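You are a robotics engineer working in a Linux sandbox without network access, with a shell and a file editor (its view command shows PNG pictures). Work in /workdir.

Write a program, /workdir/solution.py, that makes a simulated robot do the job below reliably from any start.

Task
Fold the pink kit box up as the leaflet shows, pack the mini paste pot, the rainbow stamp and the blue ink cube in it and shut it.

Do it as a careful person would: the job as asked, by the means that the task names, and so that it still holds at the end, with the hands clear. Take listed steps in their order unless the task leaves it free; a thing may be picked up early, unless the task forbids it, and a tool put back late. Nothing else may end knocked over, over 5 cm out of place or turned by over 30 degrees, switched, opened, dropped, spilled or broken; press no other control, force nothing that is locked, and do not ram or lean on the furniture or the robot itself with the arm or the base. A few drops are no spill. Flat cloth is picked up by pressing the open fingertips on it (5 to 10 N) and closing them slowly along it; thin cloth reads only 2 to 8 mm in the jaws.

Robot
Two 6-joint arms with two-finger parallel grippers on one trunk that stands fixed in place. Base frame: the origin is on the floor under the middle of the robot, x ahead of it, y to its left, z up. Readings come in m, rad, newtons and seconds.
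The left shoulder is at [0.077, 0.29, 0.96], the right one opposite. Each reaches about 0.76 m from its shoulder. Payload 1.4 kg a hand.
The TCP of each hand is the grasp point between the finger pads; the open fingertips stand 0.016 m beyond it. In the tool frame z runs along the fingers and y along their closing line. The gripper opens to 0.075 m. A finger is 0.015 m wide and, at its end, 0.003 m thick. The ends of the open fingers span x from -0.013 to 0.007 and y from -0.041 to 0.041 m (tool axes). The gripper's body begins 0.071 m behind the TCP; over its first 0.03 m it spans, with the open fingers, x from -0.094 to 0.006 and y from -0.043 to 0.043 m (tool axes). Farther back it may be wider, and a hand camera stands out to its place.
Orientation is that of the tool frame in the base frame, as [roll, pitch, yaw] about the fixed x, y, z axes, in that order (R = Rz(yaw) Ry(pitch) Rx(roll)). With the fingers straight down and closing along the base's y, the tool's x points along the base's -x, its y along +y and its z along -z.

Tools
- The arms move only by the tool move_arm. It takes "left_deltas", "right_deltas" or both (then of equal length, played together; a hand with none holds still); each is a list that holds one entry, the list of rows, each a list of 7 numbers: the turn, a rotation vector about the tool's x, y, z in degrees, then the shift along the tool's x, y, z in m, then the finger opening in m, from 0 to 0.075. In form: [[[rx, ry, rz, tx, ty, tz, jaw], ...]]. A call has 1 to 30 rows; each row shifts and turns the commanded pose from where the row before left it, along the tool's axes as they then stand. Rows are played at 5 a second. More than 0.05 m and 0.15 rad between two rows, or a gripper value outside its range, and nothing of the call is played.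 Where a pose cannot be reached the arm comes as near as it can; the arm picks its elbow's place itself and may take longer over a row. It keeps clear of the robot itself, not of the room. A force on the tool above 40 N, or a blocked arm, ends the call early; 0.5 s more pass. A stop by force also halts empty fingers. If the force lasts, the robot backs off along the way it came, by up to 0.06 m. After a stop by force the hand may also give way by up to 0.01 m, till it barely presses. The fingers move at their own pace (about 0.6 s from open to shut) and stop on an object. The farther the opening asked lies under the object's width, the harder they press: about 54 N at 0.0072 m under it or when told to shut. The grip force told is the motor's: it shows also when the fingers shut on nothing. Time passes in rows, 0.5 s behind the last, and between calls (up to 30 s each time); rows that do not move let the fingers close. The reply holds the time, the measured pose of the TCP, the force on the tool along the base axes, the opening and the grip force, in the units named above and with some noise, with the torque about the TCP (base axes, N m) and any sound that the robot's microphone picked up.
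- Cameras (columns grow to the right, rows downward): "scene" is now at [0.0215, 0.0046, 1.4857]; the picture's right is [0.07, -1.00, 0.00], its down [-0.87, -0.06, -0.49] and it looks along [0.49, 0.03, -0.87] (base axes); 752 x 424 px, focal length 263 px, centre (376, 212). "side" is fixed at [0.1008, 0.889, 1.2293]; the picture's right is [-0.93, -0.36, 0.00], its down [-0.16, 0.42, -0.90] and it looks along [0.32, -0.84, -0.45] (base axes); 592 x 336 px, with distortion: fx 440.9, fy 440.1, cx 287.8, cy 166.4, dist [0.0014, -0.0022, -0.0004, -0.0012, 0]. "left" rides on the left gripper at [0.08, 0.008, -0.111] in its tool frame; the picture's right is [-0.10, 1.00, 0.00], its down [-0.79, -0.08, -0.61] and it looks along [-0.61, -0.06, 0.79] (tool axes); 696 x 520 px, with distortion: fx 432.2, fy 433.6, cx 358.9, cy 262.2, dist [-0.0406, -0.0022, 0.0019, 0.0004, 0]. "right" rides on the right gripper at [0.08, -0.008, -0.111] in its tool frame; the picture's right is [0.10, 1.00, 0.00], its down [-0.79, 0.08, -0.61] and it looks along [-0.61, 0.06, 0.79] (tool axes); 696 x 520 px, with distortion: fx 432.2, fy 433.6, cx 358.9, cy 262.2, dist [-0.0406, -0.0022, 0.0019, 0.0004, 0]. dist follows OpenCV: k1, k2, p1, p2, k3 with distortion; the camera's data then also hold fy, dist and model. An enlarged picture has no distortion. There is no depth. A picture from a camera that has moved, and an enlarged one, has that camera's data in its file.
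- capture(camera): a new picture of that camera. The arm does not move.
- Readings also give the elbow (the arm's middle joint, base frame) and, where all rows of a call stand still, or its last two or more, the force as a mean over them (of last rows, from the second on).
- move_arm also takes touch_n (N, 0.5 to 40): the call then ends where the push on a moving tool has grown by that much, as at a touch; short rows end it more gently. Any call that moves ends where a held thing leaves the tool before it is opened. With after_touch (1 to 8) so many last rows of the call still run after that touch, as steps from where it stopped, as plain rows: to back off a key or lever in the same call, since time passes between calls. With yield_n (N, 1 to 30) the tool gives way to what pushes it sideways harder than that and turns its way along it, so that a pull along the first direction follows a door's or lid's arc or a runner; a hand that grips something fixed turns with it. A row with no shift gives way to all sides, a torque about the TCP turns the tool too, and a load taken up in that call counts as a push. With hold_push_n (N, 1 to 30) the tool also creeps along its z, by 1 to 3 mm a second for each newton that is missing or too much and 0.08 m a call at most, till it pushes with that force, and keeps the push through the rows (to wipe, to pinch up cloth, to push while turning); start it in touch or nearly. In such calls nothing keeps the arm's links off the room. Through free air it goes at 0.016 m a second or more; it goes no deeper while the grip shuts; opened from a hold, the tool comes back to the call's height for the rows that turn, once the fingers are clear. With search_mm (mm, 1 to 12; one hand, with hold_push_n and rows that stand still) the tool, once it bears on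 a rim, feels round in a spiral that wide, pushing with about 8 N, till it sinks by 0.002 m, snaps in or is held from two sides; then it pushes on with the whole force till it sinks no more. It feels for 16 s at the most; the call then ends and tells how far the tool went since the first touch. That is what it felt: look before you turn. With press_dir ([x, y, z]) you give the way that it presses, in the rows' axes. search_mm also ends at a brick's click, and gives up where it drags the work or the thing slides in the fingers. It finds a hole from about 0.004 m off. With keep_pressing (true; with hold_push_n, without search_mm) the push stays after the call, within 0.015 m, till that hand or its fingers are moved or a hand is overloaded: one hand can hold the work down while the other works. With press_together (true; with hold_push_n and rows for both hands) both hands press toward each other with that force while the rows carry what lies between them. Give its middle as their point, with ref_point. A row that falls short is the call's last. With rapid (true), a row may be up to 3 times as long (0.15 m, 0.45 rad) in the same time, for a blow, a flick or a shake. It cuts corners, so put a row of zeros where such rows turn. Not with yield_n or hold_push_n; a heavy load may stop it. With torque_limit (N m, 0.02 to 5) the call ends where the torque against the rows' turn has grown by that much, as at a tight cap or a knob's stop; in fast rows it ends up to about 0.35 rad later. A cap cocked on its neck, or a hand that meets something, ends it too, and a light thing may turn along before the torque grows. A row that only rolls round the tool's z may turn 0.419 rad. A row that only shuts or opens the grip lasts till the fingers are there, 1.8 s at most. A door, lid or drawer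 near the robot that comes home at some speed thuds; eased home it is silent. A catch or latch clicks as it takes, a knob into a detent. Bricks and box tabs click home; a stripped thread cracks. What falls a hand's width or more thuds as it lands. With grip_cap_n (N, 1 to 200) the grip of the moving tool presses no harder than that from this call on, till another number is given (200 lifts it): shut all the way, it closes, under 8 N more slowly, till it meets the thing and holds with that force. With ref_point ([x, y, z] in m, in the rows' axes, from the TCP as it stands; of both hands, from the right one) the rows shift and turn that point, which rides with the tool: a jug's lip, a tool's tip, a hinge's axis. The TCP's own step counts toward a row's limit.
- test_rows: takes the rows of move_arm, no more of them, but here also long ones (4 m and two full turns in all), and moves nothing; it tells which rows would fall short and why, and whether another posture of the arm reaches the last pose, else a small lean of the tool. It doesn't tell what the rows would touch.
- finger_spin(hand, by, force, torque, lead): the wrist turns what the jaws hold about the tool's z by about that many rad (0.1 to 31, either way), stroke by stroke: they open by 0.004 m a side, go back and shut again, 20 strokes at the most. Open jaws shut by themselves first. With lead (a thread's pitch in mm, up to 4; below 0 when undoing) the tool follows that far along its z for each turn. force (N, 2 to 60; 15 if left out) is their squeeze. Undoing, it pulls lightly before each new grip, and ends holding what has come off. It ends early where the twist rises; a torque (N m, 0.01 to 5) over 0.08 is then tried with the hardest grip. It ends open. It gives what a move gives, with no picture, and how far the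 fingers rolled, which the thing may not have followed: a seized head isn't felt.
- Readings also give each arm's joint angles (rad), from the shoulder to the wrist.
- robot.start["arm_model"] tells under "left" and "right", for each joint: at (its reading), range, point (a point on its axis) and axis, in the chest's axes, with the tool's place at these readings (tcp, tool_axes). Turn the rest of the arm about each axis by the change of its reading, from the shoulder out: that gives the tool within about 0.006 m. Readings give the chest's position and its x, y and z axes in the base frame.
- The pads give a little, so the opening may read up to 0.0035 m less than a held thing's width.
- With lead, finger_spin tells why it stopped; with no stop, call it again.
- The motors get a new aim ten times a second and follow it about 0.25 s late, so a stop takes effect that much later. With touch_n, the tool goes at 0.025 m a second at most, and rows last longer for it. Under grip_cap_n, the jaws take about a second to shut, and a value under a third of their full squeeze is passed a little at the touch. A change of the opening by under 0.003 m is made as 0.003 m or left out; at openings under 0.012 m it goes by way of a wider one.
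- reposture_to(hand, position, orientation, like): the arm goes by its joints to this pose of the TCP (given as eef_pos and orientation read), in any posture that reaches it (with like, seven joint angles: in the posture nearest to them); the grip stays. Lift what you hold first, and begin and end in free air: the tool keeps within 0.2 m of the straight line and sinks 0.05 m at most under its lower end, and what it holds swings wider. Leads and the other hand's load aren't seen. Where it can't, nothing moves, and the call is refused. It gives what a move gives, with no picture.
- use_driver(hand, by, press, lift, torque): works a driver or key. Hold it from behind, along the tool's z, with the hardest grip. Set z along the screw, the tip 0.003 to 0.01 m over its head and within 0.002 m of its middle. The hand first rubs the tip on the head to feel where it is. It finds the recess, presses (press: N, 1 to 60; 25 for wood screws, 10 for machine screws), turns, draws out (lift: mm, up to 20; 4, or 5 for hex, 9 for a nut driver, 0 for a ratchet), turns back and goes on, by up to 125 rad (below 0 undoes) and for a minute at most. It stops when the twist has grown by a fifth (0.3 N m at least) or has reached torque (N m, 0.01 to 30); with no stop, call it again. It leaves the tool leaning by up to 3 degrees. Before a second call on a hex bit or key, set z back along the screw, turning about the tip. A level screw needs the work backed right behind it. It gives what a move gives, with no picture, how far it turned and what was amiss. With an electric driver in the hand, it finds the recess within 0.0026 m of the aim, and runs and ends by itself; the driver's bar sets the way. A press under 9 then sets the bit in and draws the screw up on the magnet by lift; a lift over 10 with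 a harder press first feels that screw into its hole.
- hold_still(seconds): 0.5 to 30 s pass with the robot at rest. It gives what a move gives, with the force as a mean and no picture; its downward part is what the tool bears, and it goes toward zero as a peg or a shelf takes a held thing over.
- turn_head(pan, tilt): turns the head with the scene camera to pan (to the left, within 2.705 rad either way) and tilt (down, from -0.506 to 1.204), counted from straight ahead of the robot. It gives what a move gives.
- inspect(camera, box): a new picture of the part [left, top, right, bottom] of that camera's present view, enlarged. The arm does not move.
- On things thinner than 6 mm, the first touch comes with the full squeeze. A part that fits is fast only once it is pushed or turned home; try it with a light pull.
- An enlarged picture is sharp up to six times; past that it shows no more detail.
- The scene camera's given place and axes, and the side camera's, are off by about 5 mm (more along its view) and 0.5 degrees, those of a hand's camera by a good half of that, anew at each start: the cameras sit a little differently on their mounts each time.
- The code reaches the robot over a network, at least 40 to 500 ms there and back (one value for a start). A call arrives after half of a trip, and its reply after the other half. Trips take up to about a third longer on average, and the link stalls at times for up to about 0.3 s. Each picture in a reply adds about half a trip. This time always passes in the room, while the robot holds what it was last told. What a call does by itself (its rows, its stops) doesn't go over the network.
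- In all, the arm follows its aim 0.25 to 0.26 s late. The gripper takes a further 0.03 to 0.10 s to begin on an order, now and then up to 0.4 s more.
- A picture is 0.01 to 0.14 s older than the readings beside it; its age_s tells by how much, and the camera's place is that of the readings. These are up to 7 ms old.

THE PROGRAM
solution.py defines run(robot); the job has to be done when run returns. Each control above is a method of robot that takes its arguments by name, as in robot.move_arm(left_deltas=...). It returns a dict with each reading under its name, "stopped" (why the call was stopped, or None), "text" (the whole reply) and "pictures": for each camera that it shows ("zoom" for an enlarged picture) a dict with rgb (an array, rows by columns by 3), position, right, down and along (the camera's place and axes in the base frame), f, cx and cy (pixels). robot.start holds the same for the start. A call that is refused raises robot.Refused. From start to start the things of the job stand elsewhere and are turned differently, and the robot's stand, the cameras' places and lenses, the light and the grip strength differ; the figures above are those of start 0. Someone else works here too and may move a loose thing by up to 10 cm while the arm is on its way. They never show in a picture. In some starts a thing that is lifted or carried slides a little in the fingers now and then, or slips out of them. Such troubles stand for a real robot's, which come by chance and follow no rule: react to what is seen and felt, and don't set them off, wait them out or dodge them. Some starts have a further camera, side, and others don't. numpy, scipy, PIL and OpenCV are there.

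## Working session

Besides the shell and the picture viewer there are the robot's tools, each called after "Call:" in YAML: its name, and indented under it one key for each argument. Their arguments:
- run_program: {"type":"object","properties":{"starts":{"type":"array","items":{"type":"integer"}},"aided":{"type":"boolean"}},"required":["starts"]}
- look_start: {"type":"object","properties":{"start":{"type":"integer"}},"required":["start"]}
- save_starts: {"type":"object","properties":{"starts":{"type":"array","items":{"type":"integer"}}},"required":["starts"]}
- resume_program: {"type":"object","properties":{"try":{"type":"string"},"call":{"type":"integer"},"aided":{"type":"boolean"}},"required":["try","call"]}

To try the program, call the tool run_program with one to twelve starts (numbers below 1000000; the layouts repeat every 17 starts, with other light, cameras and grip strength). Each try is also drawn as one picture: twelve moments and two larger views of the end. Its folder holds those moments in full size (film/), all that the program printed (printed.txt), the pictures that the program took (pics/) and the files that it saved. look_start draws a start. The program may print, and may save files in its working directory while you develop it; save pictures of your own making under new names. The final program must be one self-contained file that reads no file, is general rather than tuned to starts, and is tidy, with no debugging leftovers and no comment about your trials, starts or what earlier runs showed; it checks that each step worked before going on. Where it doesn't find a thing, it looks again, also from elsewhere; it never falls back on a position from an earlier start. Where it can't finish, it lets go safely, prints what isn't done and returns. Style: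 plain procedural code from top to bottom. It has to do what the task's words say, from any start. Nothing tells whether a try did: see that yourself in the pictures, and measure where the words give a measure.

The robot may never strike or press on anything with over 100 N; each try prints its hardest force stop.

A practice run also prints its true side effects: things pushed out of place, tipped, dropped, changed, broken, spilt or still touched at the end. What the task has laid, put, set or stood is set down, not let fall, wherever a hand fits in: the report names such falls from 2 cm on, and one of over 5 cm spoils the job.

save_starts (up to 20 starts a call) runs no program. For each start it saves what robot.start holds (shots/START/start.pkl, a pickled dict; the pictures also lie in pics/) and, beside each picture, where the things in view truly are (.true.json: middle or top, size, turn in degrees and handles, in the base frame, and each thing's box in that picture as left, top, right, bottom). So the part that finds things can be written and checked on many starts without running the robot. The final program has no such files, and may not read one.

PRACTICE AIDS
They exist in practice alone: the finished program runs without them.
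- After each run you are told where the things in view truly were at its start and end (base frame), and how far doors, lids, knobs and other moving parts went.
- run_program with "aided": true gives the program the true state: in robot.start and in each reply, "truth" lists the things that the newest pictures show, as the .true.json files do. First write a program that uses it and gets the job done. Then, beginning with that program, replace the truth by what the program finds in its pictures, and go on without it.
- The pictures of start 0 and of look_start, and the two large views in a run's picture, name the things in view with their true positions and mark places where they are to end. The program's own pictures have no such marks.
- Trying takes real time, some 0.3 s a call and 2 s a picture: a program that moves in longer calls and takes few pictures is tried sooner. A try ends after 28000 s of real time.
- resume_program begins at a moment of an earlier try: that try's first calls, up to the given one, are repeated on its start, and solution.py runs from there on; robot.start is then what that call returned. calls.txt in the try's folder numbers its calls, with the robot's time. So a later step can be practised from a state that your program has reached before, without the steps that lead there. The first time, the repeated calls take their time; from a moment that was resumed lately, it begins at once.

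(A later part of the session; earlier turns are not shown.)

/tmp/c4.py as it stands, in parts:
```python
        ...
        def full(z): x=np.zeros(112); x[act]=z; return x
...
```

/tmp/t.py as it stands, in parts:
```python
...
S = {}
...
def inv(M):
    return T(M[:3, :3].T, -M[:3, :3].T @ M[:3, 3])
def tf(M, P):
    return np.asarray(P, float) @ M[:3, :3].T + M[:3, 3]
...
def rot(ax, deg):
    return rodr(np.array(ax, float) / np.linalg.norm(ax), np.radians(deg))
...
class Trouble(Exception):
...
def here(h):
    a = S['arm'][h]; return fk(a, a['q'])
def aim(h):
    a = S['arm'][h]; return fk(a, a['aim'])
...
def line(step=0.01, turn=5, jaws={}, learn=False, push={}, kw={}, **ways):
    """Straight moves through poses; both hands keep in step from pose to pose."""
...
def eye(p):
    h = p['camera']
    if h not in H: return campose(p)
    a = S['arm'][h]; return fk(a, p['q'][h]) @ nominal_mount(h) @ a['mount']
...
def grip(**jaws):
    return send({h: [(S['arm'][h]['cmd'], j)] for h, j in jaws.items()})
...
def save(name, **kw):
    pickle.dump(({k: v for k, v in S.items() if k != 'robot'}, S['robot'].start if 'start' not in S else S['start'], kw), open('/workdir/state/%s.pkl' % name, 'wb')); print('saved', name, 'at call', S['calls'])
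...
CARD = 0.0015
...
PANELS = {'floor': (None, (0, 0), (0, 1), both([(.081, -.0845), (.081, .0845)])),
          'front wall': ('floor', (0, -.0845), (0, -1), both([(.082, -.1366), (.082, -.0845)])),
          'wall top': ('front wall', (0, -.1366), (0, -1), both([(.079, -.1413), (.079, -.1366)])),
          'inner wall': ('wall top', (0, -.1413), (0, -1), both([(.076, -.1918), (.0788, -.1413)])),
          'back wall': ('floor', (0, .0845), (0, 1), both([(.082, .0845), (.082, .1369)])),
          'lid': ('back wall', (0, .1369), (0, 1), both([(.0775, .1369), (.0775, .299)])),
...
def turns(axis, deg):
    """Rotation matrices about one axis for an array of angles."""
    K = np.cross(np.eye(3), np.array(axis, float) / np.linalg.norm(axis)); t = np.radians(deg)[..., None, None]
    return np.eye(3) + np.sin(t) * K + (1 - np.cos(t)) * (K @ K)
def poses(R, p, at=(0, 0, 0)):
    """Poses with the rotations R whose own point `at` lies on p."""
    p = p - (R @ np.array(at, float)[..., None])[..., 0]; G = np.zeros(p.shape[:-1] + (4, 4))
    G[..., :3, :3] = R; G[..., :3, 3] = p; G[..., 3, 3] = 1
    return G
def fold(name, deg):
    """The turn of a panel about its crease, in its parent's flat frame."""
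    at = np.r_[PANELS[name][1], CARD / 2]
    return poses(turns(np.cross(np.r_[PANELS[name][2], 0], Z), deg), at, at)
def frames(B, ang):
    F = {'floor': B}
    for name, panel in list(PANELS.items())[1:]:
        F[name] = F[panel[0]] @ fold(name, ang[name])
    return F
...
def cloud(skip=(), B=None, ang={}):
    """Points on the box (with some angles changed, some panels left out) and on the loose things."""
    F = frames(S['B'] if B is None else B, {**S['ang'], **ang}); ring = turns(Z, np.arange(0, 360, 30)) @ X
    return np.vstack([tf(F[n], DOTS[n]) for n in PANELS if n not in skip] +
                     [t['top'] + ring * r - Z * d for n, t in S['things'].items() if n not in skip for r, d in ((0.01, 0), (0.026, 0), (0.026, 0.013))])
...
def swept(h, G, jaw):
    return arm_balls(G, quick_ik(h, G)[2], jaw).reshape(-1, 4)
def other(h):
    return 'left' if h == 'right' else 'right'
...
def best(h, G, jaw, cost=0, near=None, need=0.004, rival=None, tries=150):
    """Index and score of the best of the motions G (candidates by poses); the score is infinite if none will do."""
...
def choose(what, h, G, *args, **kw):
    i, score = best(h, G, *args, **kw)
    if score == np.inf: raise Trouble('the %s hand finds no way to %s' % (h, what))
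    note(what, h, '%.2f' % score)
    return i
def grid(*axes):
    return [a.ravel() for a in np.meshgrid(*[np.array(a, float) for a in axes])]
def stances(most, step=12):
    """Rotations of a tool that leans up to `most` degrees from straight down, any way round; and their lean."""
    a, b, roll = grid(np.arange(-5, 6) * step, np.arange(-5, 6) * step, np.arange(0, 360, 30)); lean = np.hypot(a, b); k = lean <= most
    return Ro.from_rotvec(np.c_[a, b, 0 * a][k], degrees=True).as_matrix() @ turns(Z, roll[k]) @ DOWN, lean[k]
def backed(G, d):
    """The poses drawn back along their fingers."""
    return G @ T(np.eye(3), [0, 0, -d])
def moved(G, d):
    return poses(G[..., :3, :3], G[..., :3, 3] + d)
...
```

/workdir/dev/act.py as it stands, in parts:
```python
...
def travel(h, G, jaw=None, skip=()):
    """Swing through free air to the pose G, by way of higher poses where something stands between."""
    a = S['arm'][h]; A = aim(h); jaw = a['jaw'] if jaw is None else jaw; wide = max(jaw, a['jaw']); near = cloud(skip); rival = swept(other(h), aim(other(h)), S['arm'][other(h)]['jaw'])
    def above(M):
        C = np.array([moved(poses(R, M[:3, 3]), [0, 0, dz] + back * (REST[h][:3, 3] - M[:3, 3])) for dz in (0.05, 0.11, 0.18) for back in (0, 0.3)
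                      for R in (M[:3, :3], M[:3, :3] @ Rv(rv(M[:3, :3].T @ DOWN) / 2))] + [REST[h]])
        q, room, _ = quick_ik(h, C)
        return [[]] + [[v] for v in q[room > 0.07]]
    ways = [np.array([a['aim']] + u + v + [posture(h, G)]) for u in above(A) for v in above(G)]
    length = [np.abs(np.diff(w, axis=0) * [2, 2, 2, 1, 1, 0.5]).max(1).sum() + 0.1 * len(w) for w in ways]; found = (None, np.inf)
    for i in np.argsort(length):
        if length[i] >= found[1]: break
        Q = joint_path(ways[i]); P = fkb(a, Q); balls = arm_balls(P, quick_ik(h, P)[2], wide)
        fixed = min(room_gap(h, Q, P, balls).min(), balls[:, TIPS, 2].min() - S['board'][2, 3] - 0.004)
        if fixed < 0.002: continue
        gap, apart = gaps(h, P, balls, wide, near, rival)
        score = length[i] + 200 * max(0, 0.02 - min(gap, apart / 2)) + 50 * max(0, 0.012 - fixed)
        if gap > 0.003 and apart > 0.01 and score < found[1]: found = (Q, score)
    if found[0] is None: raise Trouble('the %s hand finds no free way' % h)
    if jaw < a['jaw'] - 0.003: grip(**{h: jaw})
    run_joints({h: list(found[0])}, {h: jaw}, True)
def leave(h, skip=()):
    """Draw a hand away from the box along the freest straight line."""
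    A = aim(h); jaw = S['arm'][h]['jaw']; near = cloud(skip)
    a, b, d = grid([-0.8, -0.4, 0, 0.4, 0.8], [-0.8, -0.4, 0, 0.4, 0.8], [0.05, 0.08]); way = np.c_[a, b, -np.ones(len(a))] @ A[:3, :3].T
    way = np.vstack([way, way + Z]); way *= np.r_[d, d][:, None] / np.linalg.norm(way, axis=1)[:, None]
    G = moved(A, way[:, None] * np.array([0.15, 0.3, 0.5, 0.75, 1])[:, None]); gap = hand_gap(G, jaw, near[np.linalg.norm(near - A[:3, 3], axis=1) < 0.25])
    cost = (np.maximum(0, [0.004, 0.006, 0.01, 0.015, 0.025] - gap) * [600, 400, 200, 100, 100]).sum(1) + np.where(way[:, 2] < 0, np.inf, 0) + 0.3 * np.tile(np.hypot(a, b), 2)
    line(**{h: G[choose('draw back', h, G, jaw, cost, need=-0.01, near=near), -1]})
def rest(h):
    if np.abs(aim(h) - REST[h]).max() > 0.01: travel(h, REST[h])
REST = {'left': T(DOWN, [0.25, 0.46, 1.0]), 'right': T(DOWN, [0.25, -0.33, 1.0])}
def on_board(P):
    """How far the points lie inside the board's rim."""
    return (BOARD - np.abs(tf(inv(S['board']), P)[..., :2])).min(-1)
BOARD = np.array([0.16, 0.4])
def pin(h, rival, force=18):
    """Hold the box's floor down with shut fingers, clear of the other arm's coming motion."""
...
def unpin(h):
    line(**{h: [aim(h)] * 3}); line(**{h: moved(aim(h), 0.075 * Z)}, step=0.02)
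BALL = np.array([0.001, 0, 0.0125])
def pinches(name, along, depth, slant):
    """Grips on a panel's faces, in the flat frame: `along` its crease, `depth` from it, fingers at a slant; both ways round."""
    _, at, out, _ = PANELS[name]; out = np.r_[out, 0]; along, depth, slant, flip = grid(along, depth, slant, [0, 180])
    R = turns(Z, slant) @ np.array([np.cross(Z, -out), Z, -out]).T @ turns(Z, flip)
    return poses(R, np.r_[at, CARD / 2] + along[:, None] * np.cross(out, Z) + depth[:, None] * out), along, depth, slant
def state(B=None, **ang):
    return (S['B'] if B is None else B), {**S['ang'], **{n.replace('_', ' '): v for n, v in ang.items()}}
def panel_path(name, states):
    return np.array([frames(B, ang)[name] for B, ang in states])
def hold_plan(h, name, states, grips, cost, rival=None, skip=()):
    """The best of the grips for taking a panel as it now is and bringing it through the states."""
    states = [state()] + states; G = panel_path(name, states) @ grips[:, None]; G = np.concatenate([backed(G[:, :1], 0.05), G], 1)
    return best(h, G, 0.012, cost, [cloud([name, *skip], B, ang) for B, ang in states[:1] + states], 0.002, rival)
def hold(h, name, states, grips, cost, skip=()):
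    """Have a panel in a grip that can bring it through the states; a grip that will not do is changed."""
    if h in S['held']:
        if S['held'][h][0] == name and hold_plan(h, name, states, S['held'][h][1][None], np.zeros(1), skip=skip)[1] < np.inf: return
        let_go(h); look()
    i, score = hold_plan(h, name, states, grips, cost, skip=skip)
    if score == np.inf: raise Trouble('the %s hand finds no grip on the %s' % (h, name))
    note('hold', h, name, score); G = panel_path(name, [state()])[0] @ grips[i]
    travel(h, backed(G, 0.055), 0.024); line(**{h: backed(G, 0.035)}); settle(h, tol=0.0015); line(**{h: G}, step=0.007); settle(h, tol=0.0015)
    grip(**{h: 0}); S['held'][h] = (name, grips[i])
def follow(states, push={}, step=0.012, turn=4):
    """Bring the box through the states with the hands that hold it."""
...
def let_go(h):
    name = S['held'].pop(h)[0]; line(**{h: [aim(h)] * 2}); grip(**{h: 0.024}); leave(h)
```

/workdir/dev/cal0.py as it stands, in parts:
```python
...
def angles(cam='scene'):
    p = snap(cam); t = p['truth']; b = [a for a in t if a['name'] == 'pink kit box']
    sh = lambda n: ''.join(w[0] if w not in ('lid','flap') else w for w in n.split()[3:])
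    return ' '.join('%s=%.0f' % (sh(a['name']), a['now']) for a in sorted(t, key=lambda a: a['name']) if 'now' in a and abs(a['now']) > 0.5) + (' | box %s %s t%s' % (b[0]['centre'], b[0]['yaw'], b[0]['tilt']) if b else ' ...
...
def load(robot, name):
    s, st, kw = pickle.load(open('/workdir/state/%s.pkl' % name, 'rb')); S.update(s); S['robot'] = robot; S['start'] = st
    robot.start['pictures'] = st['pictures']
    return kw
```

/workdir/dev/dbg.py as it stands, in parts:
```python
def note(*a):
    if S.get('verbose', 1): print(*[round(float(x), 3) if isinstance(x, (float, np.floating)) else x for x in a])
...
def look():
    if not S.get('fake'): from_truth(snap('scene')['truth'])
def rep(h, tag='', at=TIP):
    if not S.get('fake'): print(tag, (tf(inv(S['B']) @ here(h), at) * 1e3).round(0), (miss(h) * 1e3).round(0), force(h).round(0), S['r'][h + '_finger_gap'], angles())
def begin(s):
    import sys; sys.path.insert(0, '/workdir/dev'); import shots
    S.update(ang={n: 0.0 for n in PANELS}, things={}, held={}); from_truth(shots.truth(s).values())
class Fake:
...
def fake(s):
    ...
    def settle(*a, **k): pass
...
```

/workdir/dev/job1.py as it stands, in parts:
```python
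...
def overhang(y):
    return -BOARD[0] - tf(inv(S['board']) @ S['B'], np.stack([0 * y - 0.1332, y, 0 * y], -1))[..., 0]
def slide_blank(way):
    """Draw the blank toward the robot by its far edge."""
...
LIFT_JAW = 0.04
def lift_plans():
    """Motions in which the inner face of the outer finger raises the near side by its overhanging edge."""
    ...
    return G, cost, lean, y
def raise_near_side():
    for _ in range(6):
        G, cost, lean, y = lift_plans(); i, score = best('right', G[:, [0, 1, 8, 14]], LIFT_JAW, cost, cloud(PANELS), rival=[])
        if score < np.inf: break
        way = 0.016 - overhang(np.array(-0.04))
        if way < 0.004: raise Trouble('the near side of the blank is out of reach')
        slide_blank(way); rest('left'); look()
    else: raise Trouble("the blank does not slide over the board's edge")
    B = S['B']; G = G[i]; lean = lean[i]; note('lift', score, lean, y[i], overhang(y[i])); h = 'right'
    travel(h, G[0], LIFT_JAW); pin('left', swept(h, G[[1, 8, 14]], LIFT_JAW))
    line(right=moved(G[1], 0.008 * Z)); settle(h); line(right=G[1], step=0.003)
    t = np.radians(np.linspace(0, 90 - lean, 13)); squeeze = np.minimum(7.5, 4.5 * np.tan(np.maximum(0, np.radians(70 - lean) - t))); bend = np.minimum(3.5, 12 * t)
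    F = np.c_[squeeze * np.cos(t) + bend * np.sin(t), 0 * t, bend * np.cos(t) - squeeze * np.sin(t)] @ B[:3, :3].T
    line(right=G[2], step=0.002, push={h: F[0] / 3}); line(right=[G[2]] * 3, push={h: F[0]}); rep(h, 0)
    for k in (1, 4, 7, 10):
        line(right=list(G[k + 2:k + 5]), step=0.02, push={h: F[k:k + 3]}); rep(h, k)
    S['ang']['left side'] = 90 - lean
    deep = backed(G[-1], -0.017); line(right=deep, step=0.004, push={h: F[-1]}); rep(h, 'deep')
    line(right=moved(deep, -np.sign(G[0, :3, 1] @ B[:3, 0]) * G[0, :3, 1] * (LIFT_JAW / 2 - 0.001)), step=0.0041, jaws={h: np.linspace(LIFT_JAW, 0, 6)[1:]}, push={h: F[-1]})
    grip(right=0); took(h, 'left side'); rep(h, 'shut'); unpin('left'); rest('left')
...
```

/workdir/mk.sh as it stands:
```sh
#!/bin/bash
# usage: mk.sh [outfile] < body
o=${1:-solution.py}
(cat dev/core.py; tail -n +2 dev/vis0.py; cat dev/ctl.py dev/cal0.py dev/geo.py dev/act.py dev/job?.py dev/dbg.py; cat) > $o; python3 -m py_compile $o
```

Call:
run_program:
  starts: [5]
  aided: true

```text
start 5: the program crashed; ended at 168 s after 91 calls; force stops 0; side effects: kit box left side is still touched; picture: runs/028_start5/film.png
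truly, at the start (base frame, m): pink kit box middle [0.432, 0.108, 0.739], turned 0.0 degrees; mini paste pot middle [0.266, -0.178, 0.749], turned -130.0 degrees; pink kit box inside top [0.432, 0.11, 0.74], turned 0.0 degrees; rainbow stamp middle [0.534, -0.234, 0.749], turned 17.0 degrees; blue ink cube middle [0.327, -0.089, 0.748], turned 0.0 degrees; pink kit box left side middle [0.325, 0.108, 0.739], turned to -0.0 degrees (shut 90.0, open 0.0); pink kit box left back ear middle [0.324, 0.218, 0.739], turned to 0.0 degrees (shut 90.0, open 0.0); pink kit box left front ear middle [0.325, -0.004, 0.739], turned to -0.0 degrees (shut 90.0, open 0.0); black project board middle [0.437, 0.12, 0.734], turned -90.0 degrees; pink kit box back wall middle [0.431, 0.219, 0.739], turned to -0.0 degrees (shut 90.0, open 0.0); pink kit box front wall middle [0.432, -0.002, 0.739], turned to -0.0 degrees (shut 90.0, open 0.0); pink kit box inner wall middle [0.432, -0.059, 0.739], turned to -0.0 degrees (shut 90.0, open 0.0); pink kit box left lid wing middle [0.332, 0.329, 0.739], turned to 0.0 degrees (shut 90.0, open 0.0); pink kit box wall top middle [0.432, -0.031, 0.739], turned to -0.0 degrees (shut 90.0, open 0.0); pink kit box right side middle [0.539, 0.109, 0.739], turned to -0.0 degrees (shut 90.0, open 0.0); pink kit box lid middle [0.431, 0.326, 0.739], turned to 0.0 degrees (shut 90.0, open 0.0)
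truly, at the end (base frame, m): pink kit box middle [0.415, 0.108, 0.739], turned 1.0 degrees; mini paste pot middle [0.266, -0.178, 0.749], turned -130.0 degrees; pink kit box inside top [0.415, 0.109, 0.74], turned 1.0 degrees; rainbow stamp middle [0.534, -0.234, 0.749], turned 17.0 degrees; blue ink cube middle [0.309, -0.093, 0.748], turned 11.0 degrees; pink kit box left side middle [0.331, 0.107, 0.765], turned to 85.1 degrees (shut 90.0, open 0.0); pink kit box left back ear middle [0.329, 0.216, 0.765], turned to 0.0 degrees (shut 90.0, open 0.0); pink kit box left front ear middle [0.333, -0.005, 0.765], turned to 0.0 degrees (shut 90.0, open 0.0); black project board middle [0.437, 0.12, 0.734], turned -90.0 degrees; pink kit box back wall middle [0.413, 0.219, 0.739], turned to 0.0 degrees (shut 90.0, open 0.0); pink kit box front wall middle [0.417, -0.003, 0.739], turned to 0.8 degrees (shut 90.0, open 0.0); pink kit box wall top middle [0.417, -0.031, 0.74], turned to 0.0 degrees (shut 90.0, open 0.0); pink kit box inner wall middle [0.418, -0.059, 0.74], turned to 0.0 degrees (shut 90.0, open 0.0); pink kit box right side middle [0.522, 0.11, 0.739], turned to 0.5 degrees (shut 90.0, open 0.0); pink kit box left lid wing middle [0.312, 0.328, 0.739], turned to 0.0 degrees (shut 90.0, open 0.0); pink kit box right back ear middle [0.519, 0.22, 0.739], turned to 0.1 degrees (shut 90.0, open 0.0)
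truly, parts that move: pink kit box left side turns from 90 (shut) to 0 (open) degrees: -0 at the start, -0 to 85.1 on the way, 85.1 at the end; pink kit box left back ear turns from 90 (shut) to 0 (open) degrees: 0 at the start, 0 to 0 on the way, 0 at the end; pink kit box left front ear turns from 90 (shut) to 0 (open) degrees: -0 at the start, -0 to -0 on the way, 0 at the end; pink kit box back wall turns from 90 (shut) to 0 (open) degrees: -0 at the start, -1.6 to 0.1 on the way, 0 at the end; pink kit box front wall turns from 90 (shut) to 0 (open) degrees: -0 at the start, -0 to 0.8 on the way, 0.8 at the end; pink kit box inner wall turns from 90 (shut) to 0 (open) degrees: -0 at the start, -0 to -0 on the way, 0 at the end; pink kit box left lid wing turns from 90 (shut) to 0 (open) degrees: 0 at the start, 0 to 0 on the way, 0 at the end; pink kit box wall top turns from 90 (shut) to 0 (open) degrees: -0 at the start, -0 to -0 on the way, 0 at the end
cal 8 0.83 [ 0.4 -0.1 -0.  -0.7  0.8  1.8  0.  -0.6] [-2.3  1.7 -2.7]
cal 16 0.98 [-0.3  0.4 -0.2  2.  -1.5 -0.3 -0.3 -1.1] [ 7.5 -1.8 -3.9]
saved a5cal at call 37
slide left 0.038 0.04 24.0 0.012
lift 0.168 21.0 0.0 0.014
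hold the floor down left 2.90
0 [-110.   -3.    3.] [ 2. -3.  2.] [ 5.  1. -1.] 0.0403  | box [0.396, 0.108, 0.739] 2.0 t0
1 [-108.   -3.   20.] [ 2. -3.  3.] [4. 1. 1.] 0.0403 ls=19 | box [0.396, 0.108, 0.739] 2.0 t0
4 [-102.   -3.   33.] [ 1. -3.  1.] [3. 0. 1.] 0.0403 ls=34 | box [0.396, 0.108, 0.739] 1.0 t0
7 [-89.  -3.  47.] [ 3. -3.  4.] [3. 1. 1.] 0.0403 ls=56 | box [0.396, 0.108, 0.739] 1.0 t0
10 [-73.  -2.  55.] [ 5. -2.  4.] [2. 0. 1.] 0.0403 ls=77 | box [0.396, 0.108, 0.739] 1.0 t0
deep [-66.   3.  46.] [ 7.  3. 11.] [ 3.  0. -0.] 0.04 ls=85 | box [0.396, 0.108, 0.739] 1.0 t0
shut [-93.   1.  39.] [-3.  1. 11.] [ 5.  0. -4.] 0.0012 ls=70 | box [0.397, 0.108, 0.739] 1.0 t0
saved a5up at call 89
90 [-68.   2.  40.] [13.  2. 11.] [-1.  0. -7.] 0.0012 fw=1 ls=85 | box [0.415, 0.108, 0.739] 1.0 t0
Traceback (most recent call last):
  File "solution.py", line 711, in run
    follow([state(left_side=d)], {'right': -4 * Z}); rep('right', d)
    ~~~~~~^^^^^^^^^^^^^^^^^^^^^^^^^^^^^^^^^^^^^^^^^
  File "solution.py", line 608, in follow
    line(step=step, turn=turn, push=push, **ways)
    ~~~~^^^^^^^^^^^^^^^^^^^^^^^^^^^^^^^^^^^^^^^^^
  File "solution.py", line 241, in line
    if e > 1e-3 or margin(a, q[h]) < 0: raise Trouble('%s hand cannot reach %s' % (h, np.degrees(q[h]).round()))
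                                        ^^^^^^^^^^^^^^^^^^^^^^^^^^^^^^^^^^^^^^^^^^^^^^^^^^^^^^^^^^^^^^^^^^^^^^^^
<run_path>.Trouble: right hand cannot reach [ 58.  85.   9.  89.  83. -33.]
```

```bash
cd /workdir && python3 - <<'E'
s=open('dev/job1.py').read()
s=s[:s.index('def raise_near_side')]+'''def lift_near_side(G, lean):
    B = S['B']; h = 'right'
    travel(h, G[0], LIFT_JAW); pin('left', swept(h, G[[1, 8, 14]], LIFT_JAW))
    line(right=moved(G[1], 0.008 * Z)); settle(h); line(right=G[1], step=0.003)
    t = np.radians(np.linspace(0, 90 - lean, 13)); squeeze = np.minimum(7.5, 4.5 * np.tan(np.maximum(0, np.radians(68 - lean) - t))); bend = np.minimum(2.8, 10 * t)
    F = np.c_[squeeze * np.cos(t) + bend * np.sin(t), 0 * t, bend * np.cos(t) - squeeze * np.sin(t)] @ B[:3, :3].T
    line(right=G[2], step=0.002, push={h: F[0] / 3}); line(right=[G[2]] * 3, push={h: F[0]})
    line(right=list(G[3:]), step=0.02, push={h: F[1:]}); rep(h, 'up')
    S['ang']['left side'] = 90 - lean; deep = backed(G[-1], -0.02)
    line(right=deep, step=0.004, push={h: F[-1] / 2 + 2 * deep[:3, 2]}); rep(h, 'deep')
    line(right=moved(deep, np.sign(G[0, :3, 1] @ B[:3, 0]) * G[0, :3, 1] * (0.001 - LIFT_JAW / 2)), step=0.0041, jaws={h: [0.032, 0.024, 0.016, 0, 0]}, push={h: F[-1] / 2})
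    grip(right=0); took(h, 'left side'); rep(h, 'shut'); unpin('left'); rest('left')
def took(h, name):
    """Note how a hand, as it truly stands, holds a panel."""
    a = S['arm'][h]; a['aim'] = a['q']; a['push'] = np.zeros(3)
    S['held'][h] = (name, inv(panel_path(name, [state()])[0]) @ aim(h))
def wall_grips(name):
    G, along, depth, slant = pinches(name, np.arange(-0.045, 0.046, 0.015), [0.036], np.arange(-30, 31, 10))
    return G, np.abs(slant) / 40 + 8 * np.abs(G[:, 1, 3] - 0.02)
def capture_plans(name, B):
    """Motions in which open jaws come over the raised edge of a flat side and bend it up as they shut."""
    grips, along, _, slant = pinches(name, np.arange(-0.06, 0.061, 0.02), [0.041], np.arange(-30, 31, 15)); out = []
    edge = np.r_[np.array(PANELS[name][2]) * 0.1332, CARD / 2]
    for end in range(40, 69, 4):
        jaw = np.linspace(0.027 * np.tan(np.radians(end)), 0, 7); E = (B @ fold(name, end - np.degrees(np.arctan(jaw / 0.027))) @ np.r_[edge, 1])[:, :3]
        F = B @ fold(name, end); G = moved((F @ grips)[:, None], E - E[-1] + F[:3, 2] * jaw[:, None] / 2)
        out.append((np.concatenate([backed(G[:, :1], 0.05), G], 1), np.abs(slant) / 30 + 8 * np.abs(grips[:, 1, 3] - 0.02) + (max(0, end - 48) / 10) ** 2, np.full(len(G), end)))
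    return [np.concatenate(v) for v in zip(*out)]
def capture(h, name):
    G, cost, end = capture_plans(name, S['B']); i = choose('take the ' + name, h, G[:, [0, 1, 7]], 0.05, cost, cloud([name, 'floor']))
    G = G[i]; jaw = np.linspace(0.027 * np.tan(np.radians(end[i])), 0, 7); note('capture', end[i])
    travel(h, G[0], min(0.075, jaw[0] + 0.012)); line(**{h: backed(G[1], 0.012)}); settle(h, tol=0.0015); line(**{h: G[1]}, step=0.004); rep(h, 'over')
    line(**{h: list(G[1:])}, step=1, jaws={h: np.where(jaw < 0.012, 0, jaw)}); grip(**{h: 0})
    S['ang'][name] = end[i]; took(h, name); rep(h, 'captured')
def tipped(B, s, deg, lift=0, pivot=0.081):
    """The box's pose with its side s raised by turning it about the other crease."""
    return moved(B @ poses(rot(Y, -s * deg), np.array([-s * pivot, 0, 0]), [-s * pivot, 0, 0]), lift * Z)
def seesaw_plans():
    """Motions in which shut fingers press the overhanging edge down, so that the blank tips up; and the blank's pose then."""
    B = S['B']; ends = overhang(np.array([-0.08, 0.08])); deg = np.degrees(np.arcsin(0.008 / max(ends.max(), 0.012))) - 2
    up = S['board'] @ tipped(np.eye(4), 1, deg, 0, BOARD[0]) @ inv(S['board']) @ B
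    R, lean = stances(25); y, k = grid(np.arange(-0.07, 0.071, 0.02), range(len(R))); k = k.astype(int); P = np.c_[0 * y - 0.1285, y, 0 * y + CARD]
    G = poses(R[k, None], np.stack([tf(B, P) + 0.04 * Z, tf(B, P), tf(up, P)], 1) + 0.0035 * Z, BALL)
    return G, lean[k] / 20 + 200 * (ends.max() - overhang(y)) + 5 * np.abs(y), up
def first_side():
    """Slide the blank over the board's edge, then get hold of one side: the near one by its edge, or else the far one by tipping it up."""
    def plans():
        G, cost, lean, _ = lift_plans(); i, lift = best('right', G[:, [0, 1, 8, 14]], LIFT_JAW, cost, cloud(PANELS), rival=[])
        return lift, G[i], lean[i]
    def after(way):
        B = S['B']; S['B'] = moved(B, -way * S['board'][:3, 0]); score = plans()[0]; S['B'] = B
        return score
    for _ in range(6):
        score, G, lean = plans(); way = 0.016 - overhang(np.array(-0.04))
        if score < 3: lift_near_side(G, lean); return 'right'
        if way < 0.004 or after(way) > 2.6:
            way = 0.018 - overhang(np.array([-0.08, 0.08])).max()
            if way < 0.003: break
        slide_blank(way); rest('left'); rest('right'); look()
    else: raise Trouble("the blank does not slide over the board's edge")
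    G, cost, up = seesaw_plans(); B = S['B']; skip = ['left side', 'left front ear', 'left back ear']
    G = G[choose('tip the blank up', 'right', G, 0, cost, [cloud(skip), cloud(skip), cloud(skip, up)])]
    travel('right', G[0], 0); line(right=moved(G[1], 0.006 * Z)); settle('right'); line(right=[G[1], G[2]], step=0.002, push={'right': -3 * Z}); line(right=[G[2]] * 3, push={'right': -6 * Z})
    S['B'] = up; rep('right', 'tipped'); look(); capture('left', 'right side')
    line(right=[aim('right')] * 2); leave('right'); rest('right')
    return 'left'
def placement():
    """Where the box is best folded: square to the robot, on the board, and clear of what stands about."""
    x, y, yaw = grid(np.arange(0.35, 0.46, 0.01), np.arange(-0.04, 0.2, 0.01), np.arange(-6, 37, 3))
    B = poses(turns(Z, yaw), np.c_[x, y, 0 * x + S['board'][2, 3]]); at = lambda P: np.array(P) @ np.swapaxes(B[:, :3, :3], 1, 2) + B[:, None, :3, 3]
    rim = on_board(at([[0.081, 0.02, 0], [-0.081, 0.02, 0], [0, -0.0845, 0], [0, 0.0845, 0]])).min(1)
    u, v, _ = tf(inv(S['board']), at([[0.1222, 0.276, 0], [0.0615, 0.3422, 0], [0.1332, -0.14, 0], [0.1332, 0.14, 0], [-0.0615, 0.3422, 0]])).T
    cost = ((x - 0.4) / 0.025) ** 2 + ((y - 0.08) / 0.06) ** 2 + (yaw / 15) ** 2 + np.where((rim < 0.012) | (u.max(0) > 0.19) | (v.max(0) > 0.42), np.inf, 0)
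    note('place', *[v[cost.argmin()] for v in (x, y, yaw)])
    return B[cost.argmin()]
def set_side(h, name, deg):
    """Fold a side past the upright so that it springs back to the wanted angle."""
    key = name.replace(' ', '_'); states = [state(**{key: deg + S['spring']}), state(**{key: deg})]
    hold(h, name, states, *wall_grips(name)); follow(states[:1], {h: -4 * Z}); rep(h, 'over'); note('lean', lean_of(h, name)); follow(states[1:], {h: -2 * Z}); rep(h, 'back'); note('lean', lean_of(h, name))
def lean_of(h, name):
    n = (inv(frames(S['B'], S['ang'])[PANELS[name][0]]) @ here(h) @ inv(S['held'][h][1]))[:3, 2]; out = np.r_[PANELS[name][2], 0]
    y = (inv(frames(S['B'], S['ang'])[PANELS[name][0]]) @ here(h))[:3, 1]; n = y * np.sign(y @ n)
    return np.degrees(np.arctan2(-n @ out, n[2]))
def fold_sides():
    h = first_side(); g = other(h); s = 1 if h == 'right' else -1; mine, free = ('left side', 'right side')[::s]; P = placement()
    key = mine.replace(' ', '_'); deg = max(S['ang'][mine], 75)
    states = [state(moved(S['B'], 0.008 * Z), **{key: deg}), state(moved(P, 0.008 * Z), **{key: deg}), state(P, **{key: deg})]
    hold(h, mine, states, *wall_grips(mine)); follow(states); rep(h, 'placed'); set_side(h, mine, 87); let_go(h); look(); rep(h, 'free')
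    save_('one')
    second_side(h, g, s, mine, free, P)
def second_side(h, g, s, mine, free, P):
    found = (np.inf,)
    for dx in (0, 0.02, 0.04, -0.02):
        for deg, lift in ((0, 0.04), (10, 0.025), (20, 0.01), (28, 0.002), (36, 0.002), (28, 0.025)):
            up = tipped(moved(P, dx * X), s, deg, lift); seen = tipped(up, s, -3)
            G, cost, _ = capture_plans(free, seen); i, score = best(g, G[:, [0, 1, 7]], 0.05, cost + np.where(G[:, 1, 2, 3] < P[2, 3] + 0.026, np.inf, 0), cloud([free, 'floor'], seen), rival=[], tries=20)
            if score + 25 * lift + 10 * abs(dx) >= found[0]: continue
            j, more = hold_plan(h, mine, [state(up)], *wall_grips(mine), rival=swept(g, G[i, [0, 1, 7]], 0.05))
            total = score + more + 25 * lift + 10 * abs(dx)
            if total < found[0]: found = (total, up, j, dx, deg, lift)
    if found[0] == np.inf: raise Trouble('the hands find no way to take the second side')
    _, up, j, dx, deg, lift = found; note('second', found[0], dx, deg, lift); grips, cost = wall_grips(mine)
    hold(h, mine, [state(up)], grips[j:j + 1], cost[j:j + 1]); follow([state(moved(S['B'], 0.004 * Z)), state(up)]); S['B'] = tipped(up, s, -3); S['ang'][mine] -= 3
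    rep(h, 'raised'); look(); took(h, mine); capture(g, free)
    flat = moved(P, dx * X); follow([state(flat, **{free.replace(' ', '_'): S['ang'][free] + deg - 3, mine.replace(' ', '_'): 87})]); rep(g, 'down')
    let_go(h); rest(h); set_side(g, free, 87); let_go(g); look(); rep(g, 'free')
'''
open('dev/job1.py','w').write(s)
s=open('dev/act.py').read()
s=s.replace("grip(**{h: 0}); S['held'][h] = (name, grips[i])","grip(**{h: 0}); took(h, name)")
open('dev/act.py','w').write(s)
s=open('dev/dbg.py').read()
s=s.replace("held={})","held={}, spring=20, s=s)")+'''def save_(tag):
    if not S.get('fake'): save('a%d%s' % (S['s'], tag))
'''
open('dev/dbg.py','w').write(s)
E
cat > off.sh <<'E'
#!/bin/bash
# off.sh 'statements' [starts] : plan offline with a fake robot
./mk.sh /tmp/t.py <<Q
import sys; sys.path.insert(0,'/workdir/dev')
for s in ${2:-range(17)}:
    fake(s); t=time.time(); print('--',s)
    try:
        rest('left'); rest('right'); $1
    except Trouble as e: print('TROUBLE',e)
    print('%.0fs'%(time.time()-t))
Q
python3 /tmp/t.py 2>&1 | grep -v "${3:-^lean}" | tr '\n' ';' | sed 's/-- /\n/g; s/hold the floor down/pin/g'
E
chmod +x off.sh; ./off.sh 'fold_sides()'
```

```text
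0;pin left 0.34;place 0.39 0.03 21.0;draw back right 0.09;second 1.09 0 28 0.002;hold right left side 0.04;take the right side left 1.00;capture 44;draw back right 0.06;draw back left 0.00;1s;
1;slide left 0.039 0.04 12.0 0.012;tip the blank up right 1.16;TROUBLE the right hand finds no free way;0s;
2;slide left 0.038 0.04 12.0 0.012;pin left 0.34;place 0.39 0.0 18.0;draw back right 0.63;second 1.21 0 28 0.002;hold right left side 0.16;take the right side left 1.00;capture 48;draw back right 0.00;draw back left 0.00;1s;
3;slide left 0.037 0.04 12.0 0.012;pin left 0.34;place 0.39 0.02 24.0;draw back right 0.00;second 1.232 0 28 0.002;hold right left side 0.16;take the right side left 0.96;capture 52;draw back right 0.09;draw back left 0.00;1s;
4;slide left 0.037 0.04 12.0 0.012;pin left 0.72;place 0.39 0.03 21.0;draw back right 0.00;hold right left side 0.04;draw back right 0.00;second 1.09 0 28 0.002;hold right left side 0.04;take the right side left 1.00;capture 44;draw back right 0.06;draw back left 0.00;1s;
5;slide left 0.038 0.04 18.0 0.012;pin left 3.05;place 0.4 0.08 0.0;draw back right 0.00;hold right left side 0.53;draw back right 0.00;second 1.819 0 36 0.002;hold right left side 0.609;take the right side left 1.16;capture 52;draw back right 0.26;draw back left 0.00;1s;
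6;slide left 0.037 0.04 30.0 0.012;pin left 1.90;place 0.41 0.08 -6.0;draw back right 0.00;second 2.391 0 36 0.002;hold right left side 0.66;take the right side left 1.63;capture 56;draw back right 0.39;draw back left 0.66;1s;
7;slide left 0.017 0.04 12.0 0.012;tip the blank up right 0.97;TROUBLE the right hand finds no free way;0s;
8;slide left 0.017 0.04 6.0 0.012;tip the blank up right 0.91;TROUBLE the right hand finds no free way;0s;
9;slide left 0.045 0.04 24.0 0.012;tip the blank up right 1.28;TROUBLE the right hand finds no free way;0s;
10;slide left 0.028 0.04 12.0 0.012;pin left 0.34;place 0.4 0.05 12.0;draw back right 0.00;hold right left side 1.197;draw back right 0.00;second 1.604 0 36 0.002;hold right left side 0.54;take the right side left 0.99;capture 52;draw back right 0.00;draw back left 0.00;1s;
11;slide left 0.038 0.04 36.0 0.012;pin left 1.58;place 0.41 0.08 0.0;draw back right 0.00;hold right left side 0.54;draw back right 0.00;second 1.823 0 36 0.002;hold right left side 0.54;take the right side left 1.23;capture 52;draw back right 0.33;draw back left 0.00;1s;
12;pin left 2.43;place 0.41 0.08 0.0;draw back right 0.00;hold right left side 0.54;draw back right 0.00;second 1.824 0 36 0.002;hold right left side 0.54;take the right side left 1.23;capture 52;draw back right 0.33;draw back left 0.00;1s;
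13;slide left 0.037 0.04 12.0 0.012;pin left 0.44;place 0.4 0.05 9.0;draw back right 0.00;hold right left side 0.628;draw back right 0.00;second 1.558 0 36 0.002;hold right left side 0.469;take the right side left 1.00;capture 48;draw back right 0.17;draw back left 0.00;1s;
14;slide left 0.038 0.04 12.0 0.012;pin left 0.36;place 0.39 0.02 21.0;draw back right 0.00;second 1.09 0 28 0.002;hold right left side 0.04;take the right side left 1.00;capture 44;draw back right 0.00;draw back left 0.00;1s;
15;slide left 0.038 0.04 18.0 0.012;pin left 2.88;place 0.4 0.08 0.0;draw back right 0.00;second 1.818 0 36 0.002;hold right left side 0.608;take the right side left 1.16;capture 52;draw back right 0.26;draw back left 0.00;1s;
16;slide left 0.037 0.04 12.0 0.012;pin left 0.44;place 0.39 0.01 21.0;draw back right 0.50;second 1.09 0 28 0.002;hold right left side 0.04;take the right side left 1.00;capture 44;draw back right 0.00;draw back left 0.00;1s;
```

```bash
cd /workdir && python3 - <<'E'
s=open('dev/act.py').read()
s=s.replace("wide = max(jaw, a['jaw']); ","").replace("wide","jaw")
s=s.replace("[0, 0, dz] + back * (REST[h][:3, 3] - M[:3, 3])) for dz in (0.05, 0.11, 0.18) for back in (0, 0.3)","[dx, 0, dz] + back * (REST[h][:3, 3] - M[:3, 3])) for dz in (0.05, 0.11, 0.18) for back, dx in ((0, 0), (0.3, 0), (0, 0.05))")
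open('dev/act.py','w').write(s)
E
./off.sh 'fold_sides()' '(1,7,8,9)' 'lean\|draw'
./mk.sh <<'E'
def run(robot):
    load(robot, 'a5cal'); S.update(spring=20, s=5); look()
    fold_sides(); save_('two')
E
```

```text
1;slide left 0.039 0.04 12.0 0.012;tip the blank up right 1.16;take the right side left 1.09;capture 56;place 0.4 0.08 0.0;hold left right side 1.563;second 3.292 0.04 0 0.04;hold left right side 1.383;take the left side right 0.19;capture 48;hold right left side 0.755;2s;
7;slide left 0.017 0.04 12.0 0.012;tip the blank up right 0.97;take the right side left 1.63;capture 56;place 0.4 0.08 0.0;hold left right side 1.561;second 3.29 0.04 0 0.04;hold left right side 1.381;take the left side right 0.19;capture 48;hold right left side 0.766;2s;
8;slide left 0.017 0.04 6.0 0.012;tip the blank up right 0.91;take the right side left 1.29;capture 56;TROUBLE the right hand finds no free way;0s;
9;slide left 0.045 0.04 24.0 0.012;tip the blank up right 1.28;take the right side left 1.57;capture 56;place 0.4 0.08 0.0;hold left right side 0.79;second 3.293 0.04 0 0.04;hold left right side 1.379;take the left side right 0.19;capture 48;hold right left side 0.768;2s;
```

Call:
resume_program:
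  try: "028_start5"
  call: 37
  aided: true

```text
start 5: the program crashed; ended at 166 s after 47 calls; force stops 0; side effects: none; picture: runs/029_start5/film.png
truly, at the start (base frame, m): pink kit box middle [0.432, 0.108, 0.739], turned 0.0 degrees; mini paste pot middle [0.266, -0.178, 0.749], turned -130.0 degrees; pink kit box inside top [0.432, 0.11, 0.74], turned 0.0 degrees; rainbow stamp middle [0.534, -0.234, 0.749], turned 17.0 degrees; blue ink cube middle [0.327, -0.089, 0.748], turned 0.0 degrees; pink kit box left side middle [0.325, 0.108, 0.739], turned to -0.0 degrees (shut 90.0, open 0.0); pink kit box left back ear middle [0.324, 0.218, 0.739], turned to 0.0 degrees (shut 90.0, open 0.0); pink kit box left front ear middle [0.325, -0.004, 0.739], turned to -0.0 degrees (shut 90.0, open 0.0); black project board middle [0.437, 0.12, 0.734], turned -90.0 degrees; pink kit box back wall middle [0.431, 0.219, 0.739], turned to -0.0 degrees (shut 90.0, open 0.0); pink kit box front wall middle [0.432, -0.002, 0.739], turned to -0.0 degrees (shut 90.0, open 0.0); pink kit box inner wall middle [0.432, -0.059, 0.739], turned to -0.0 degrees (shut 90.0, open 0.0); pink kit box left lid wing middle [0.332, 0.329, 0.739], turned to 0.0 degrees (shut 90.0, open 0.0); pink kit box wall top middle [0.432, -0.031, 0.739], turned to -0.0 degrees (shut 90.0, open 0.0); pink kit box right side middle [0.539, 0.109, 0.739], turned to -0.0 degrees (shut 90.0, open 0.0); pink kit box lid middle [0.431, 0.326, 0.739], turned to 0.0 degrees (shut 90.0, open 0.0)
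truly, at the end (base frame, m): pink kit box middle [0.418, 0.085, 0.739], turned 1.0 degrees; mini paste pot middle [0.266, -0.178, 0.749], turned -130.0 degrees; pink kit box inside top [0.418, 0.086, 0.74], turned 1.0 degrees; rainbow stamp middle [0.534, -0.234, 0.749], turned 17.0 degrees; blue ink cube middle [0.306, -0.094, 0.748], turned 7.0 degrees; pink kit box left side middle [0.317, 0.082, 0.756], turned to 39.3 degrees (shut 90.0, open 0.0); pink kit box left front ear middle [0.32, -0.029, 0.755], turned to 0.0 degrees (shut 90.0, open 0.0); pink kit box left back ear middle [0.315, 0.192, 0.755], turned to 0.0 degrees (shut 90.0, open 0.0); black project board middle [0.437, 0.12, 0.734], turned -90.0 degrees; pink kit box front wall middle [0.421, -0.026, 0.739], turned to 0.2 degrees (shut 90.0, open 0.0); pink kit box back wall middle [0.415, 0.195, 0.739], turned to -0.0 degrees (shut 90.0, open 0.0); pink kit box wall top middle [0.421, -0.054, 0.739], turned to 0.0 degrees (shut 90.0, open 0.0); pink kit box inner wall middle [0.422, -0.082, 0.739], turned to 0.0 degrees (shut 90.0, open 0.0); pink kit box left lid wing middle [0.315, 0.304, 0.739], turned to 0.0 degrees (shut 90.0, open 0.0); pink kit box right side middle [0.525, 0.087, 0.74], turned to 1.3 degrees (shut 90.0, open 0.0); pink kit box lid middle [0.413, 0.302, 0.739], turned to 0.0 degrees (shut 90.0, open 0.0)
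truly, parts that move: pink kit box left side turns from 90 (shut) to 0 (open) degrees: -0 at the start, -0 to 74.1 on the way, 39.3 at the end; pink kit box left back ear turns from 90 (shut) to 0 (open) degrees: 0 at the start, 0 to 0 on the way, 0 at the end; pink kit box left front ear turns from 90 (shut) to 0 (open) degrees: -0 at the start, -0 to -0 on the way, 0 at the end; pink kit box back wall turns from 90 (shut) to 0 (open) degrees: -0 at the start, -0.7 to 0.1 on the way, -0 at the end; pink kit box front wall turns from 90 (shut) to 0 (open) degrees: -0 at the start, -0 to 0.4 on the way, 0.2 at the end; pink kit box inner wall turns from 90 (shut) to 0 (open) degrees: -0 at the start, -0 to -0 on the way, 0 at the end; pink kit box left lid wing turns from 90 (shut) to 0 (open) degrees: 0 at the start, 0 to 0 on the way, 0 at the end; pink kit box wall top turns from 90 (shut) to 0 (open) degrees: -0 at the start, -0 to -0 on the way, 0 at the end
slide left 0.038 0.04 24.0 0.012
hold the floor down left 2.96
up [-78.   1.  55.] [1. 1. 5.] [3. 0. 0.] 0.0403 ls=72 | box [0.398, 0.109, 0.739] 1.0 t0
deep [-74.   1.  29.] [-3.  1. -3.] [ 2. -0. -1.] 0.04 ls=64 | box [0.398, 0.109, 0.739] 1.0 t0
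shut [-89.   0.  21.] [0. 0. 0.] [ 1. -1.  0.] 0.0012 ls=68 | box [0.398, 0.109, 0.739] 1.0 t0
place 0.4 0.08 0.0
placed [-89.   4.  23.] [-3.  4.  1.] [ 0. -1. -1.] 0.0012 bw=-1 ls=74 rs=1 | box [0.398, 0.086, 0.74] 1.0 t0
draw back right 0.00
Traceback (most recent call last):
  File "solution.py", line 791, in run
    fold_sides(); save_('two')
    ~~~~~~~~~~^^
  File "solution.py", line 729, in fold_sides
    hold(h, mine, states, *wall_grips(mine)); follow(states); rep(h, 'placed'); set_side(h, mine, 87); let_go(h); look(); rep(h, 'free')
                                                                                ~~~~~~~~^^^^^^^^^^^^^
  File "solution.py", line 720, in set_side
    hold(h, name, states, *wall_grips(name)); follow(states[:1], {h: -4 * Z}); rep(h, 'over'); note('lean', lean_of(h, name)); follow(states[1:], {h: -2 * Z}); rep(h, 'back'); note('lean', lean_of(h, name))
    ~~~~^^^^^^^^^^^^^^^^^^^^^^^^^^^^^^^^^^^^
  File "solution.py", line 596, in hold
    if score == np.inf: raise Trouble('the %s hand finds no grip on the %s' % (h, name))
                        ^^^^^^^^^^^^^^^^^^^^^^^^^^^^^^^^^^^^^^^^^^^^^^^^^^^^^^^^^^^^^^^^
<run_path>.Trouble: the right hand finds no grip on the left side
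```

```bash
cd /workdir && cat >> dev/act.py <<'E'
FINGERS = np.array([(x, s * np.interp(z, [-0.057, -0.013, 0.016], [0.022, 0.006, 0.003]), z) for z in np.arange(0.016, -0.05, -0.002) for s in (1, -1)
                    for x in (np.interp(z, [0.014, 0.016], [0.006, 0.004]), np.interp(z, [-0.05, -0.033, 0.014, 0.016], [-0.095, -0.05, -0.006, -0.002]))])
def touches(name, spot, R, states, face=-1):
    """Poses in which shut fingers lie against a panel's outer (or inner) face near `spot`; and how far the finger's shaft holds its tip off."""
    F = panel_path(name, states); spot = np.broadcast_to(spot, (len(R), len(F), 2)); c = np.array(PANELS[name][3]); side = np.roll(c, -1, 0) - c
    at = np.concatenate([spot, np.full(spot.shape[:2] + (1,), CARD / 2 + face * 0.004)], -1)
    G = poses(np.swapaxes(F[:, :3, :3], 1, 2) @ (R if R.ndim == 4 else R[:, None]), at, BALL); P = FINGERS @ np.swapaxes(G[..., :3, :3], -1, -2) + G[..., None, :3, 3]
    n = side[:, ::-1] * [-1, 1] * np.sign(cv2.contourArea(np.float32(c), True)); inside = (P[..., :2] @ n.T >= (c * n).sum(1)).all(-1)
    off = np.where(inside, CARD / 2 - face * (P[..., 2] - CARD / 2), -0.003).max(-1)
    return F @ moved(G, face * off[..., None] * Z), off
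E
./mk.sh <<'E'
def run(robot):
    load(robot, 'a5cal'); S.update(spring=20, s=5); look()
    h = first_side(); P = moved(placement(), [-0.01, 0.02, 0]); follow([state(moved(S['B'], 0.008 * Z)), state(moved(P, 0.008 * Z)), state(P)], {h: -0 * Z})
    pin('left', swept(h, aim(h)[None], 0.05), 12); rep(h, 'held'); S['held'].pop(h); grip(right=0.06); rep(h, 'open'); line(right=moved(aim(h), [-0.01, 0, 0.06])); look(); rep(h, 'free'); unpin('left'); look(); save_('free')
    name = 'left side'; R, lean = stances(50); keys = [S['ang'][name], 90, 120, 160]
    G, off = touches(name, (-0.123, -0.04), R, [state(left_side=d) for d in keys[1:]]); i = choose('x', h, G, 0, off.max(1) * 300 + lean / 40, cloud(PANELS), rival=[])
    rest('left'); travel(h, moved(G[i, 0], [-0.03, 0, 0.05]), 0); pin('left', swept(h, G[i], 0), 12)
    at = lambda ds: list(touches(name, (-0.123, -0.04), R[i:i + 1], [state(left_side=d) for d in ds])[0][0])
    lo = S['ang'][name] - 10; line(right=[moved(at([lo])[0], 0.03 * Z)] + at([lo]))
    for d in (80, 95, 110, 125, 140, 155):
        t = np.radians(d); line(right=at(np.linspace(lo, d, 10)), push={h: [2 * np.sin(t), 0, 2 * np.cos(t)]}); a = angles().split('|')[0]
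        line(right=at(np.linspace(d, lo, 10))); print(d, a, '->', angles().split('|')[0])
E
```

```text
(no output)
```

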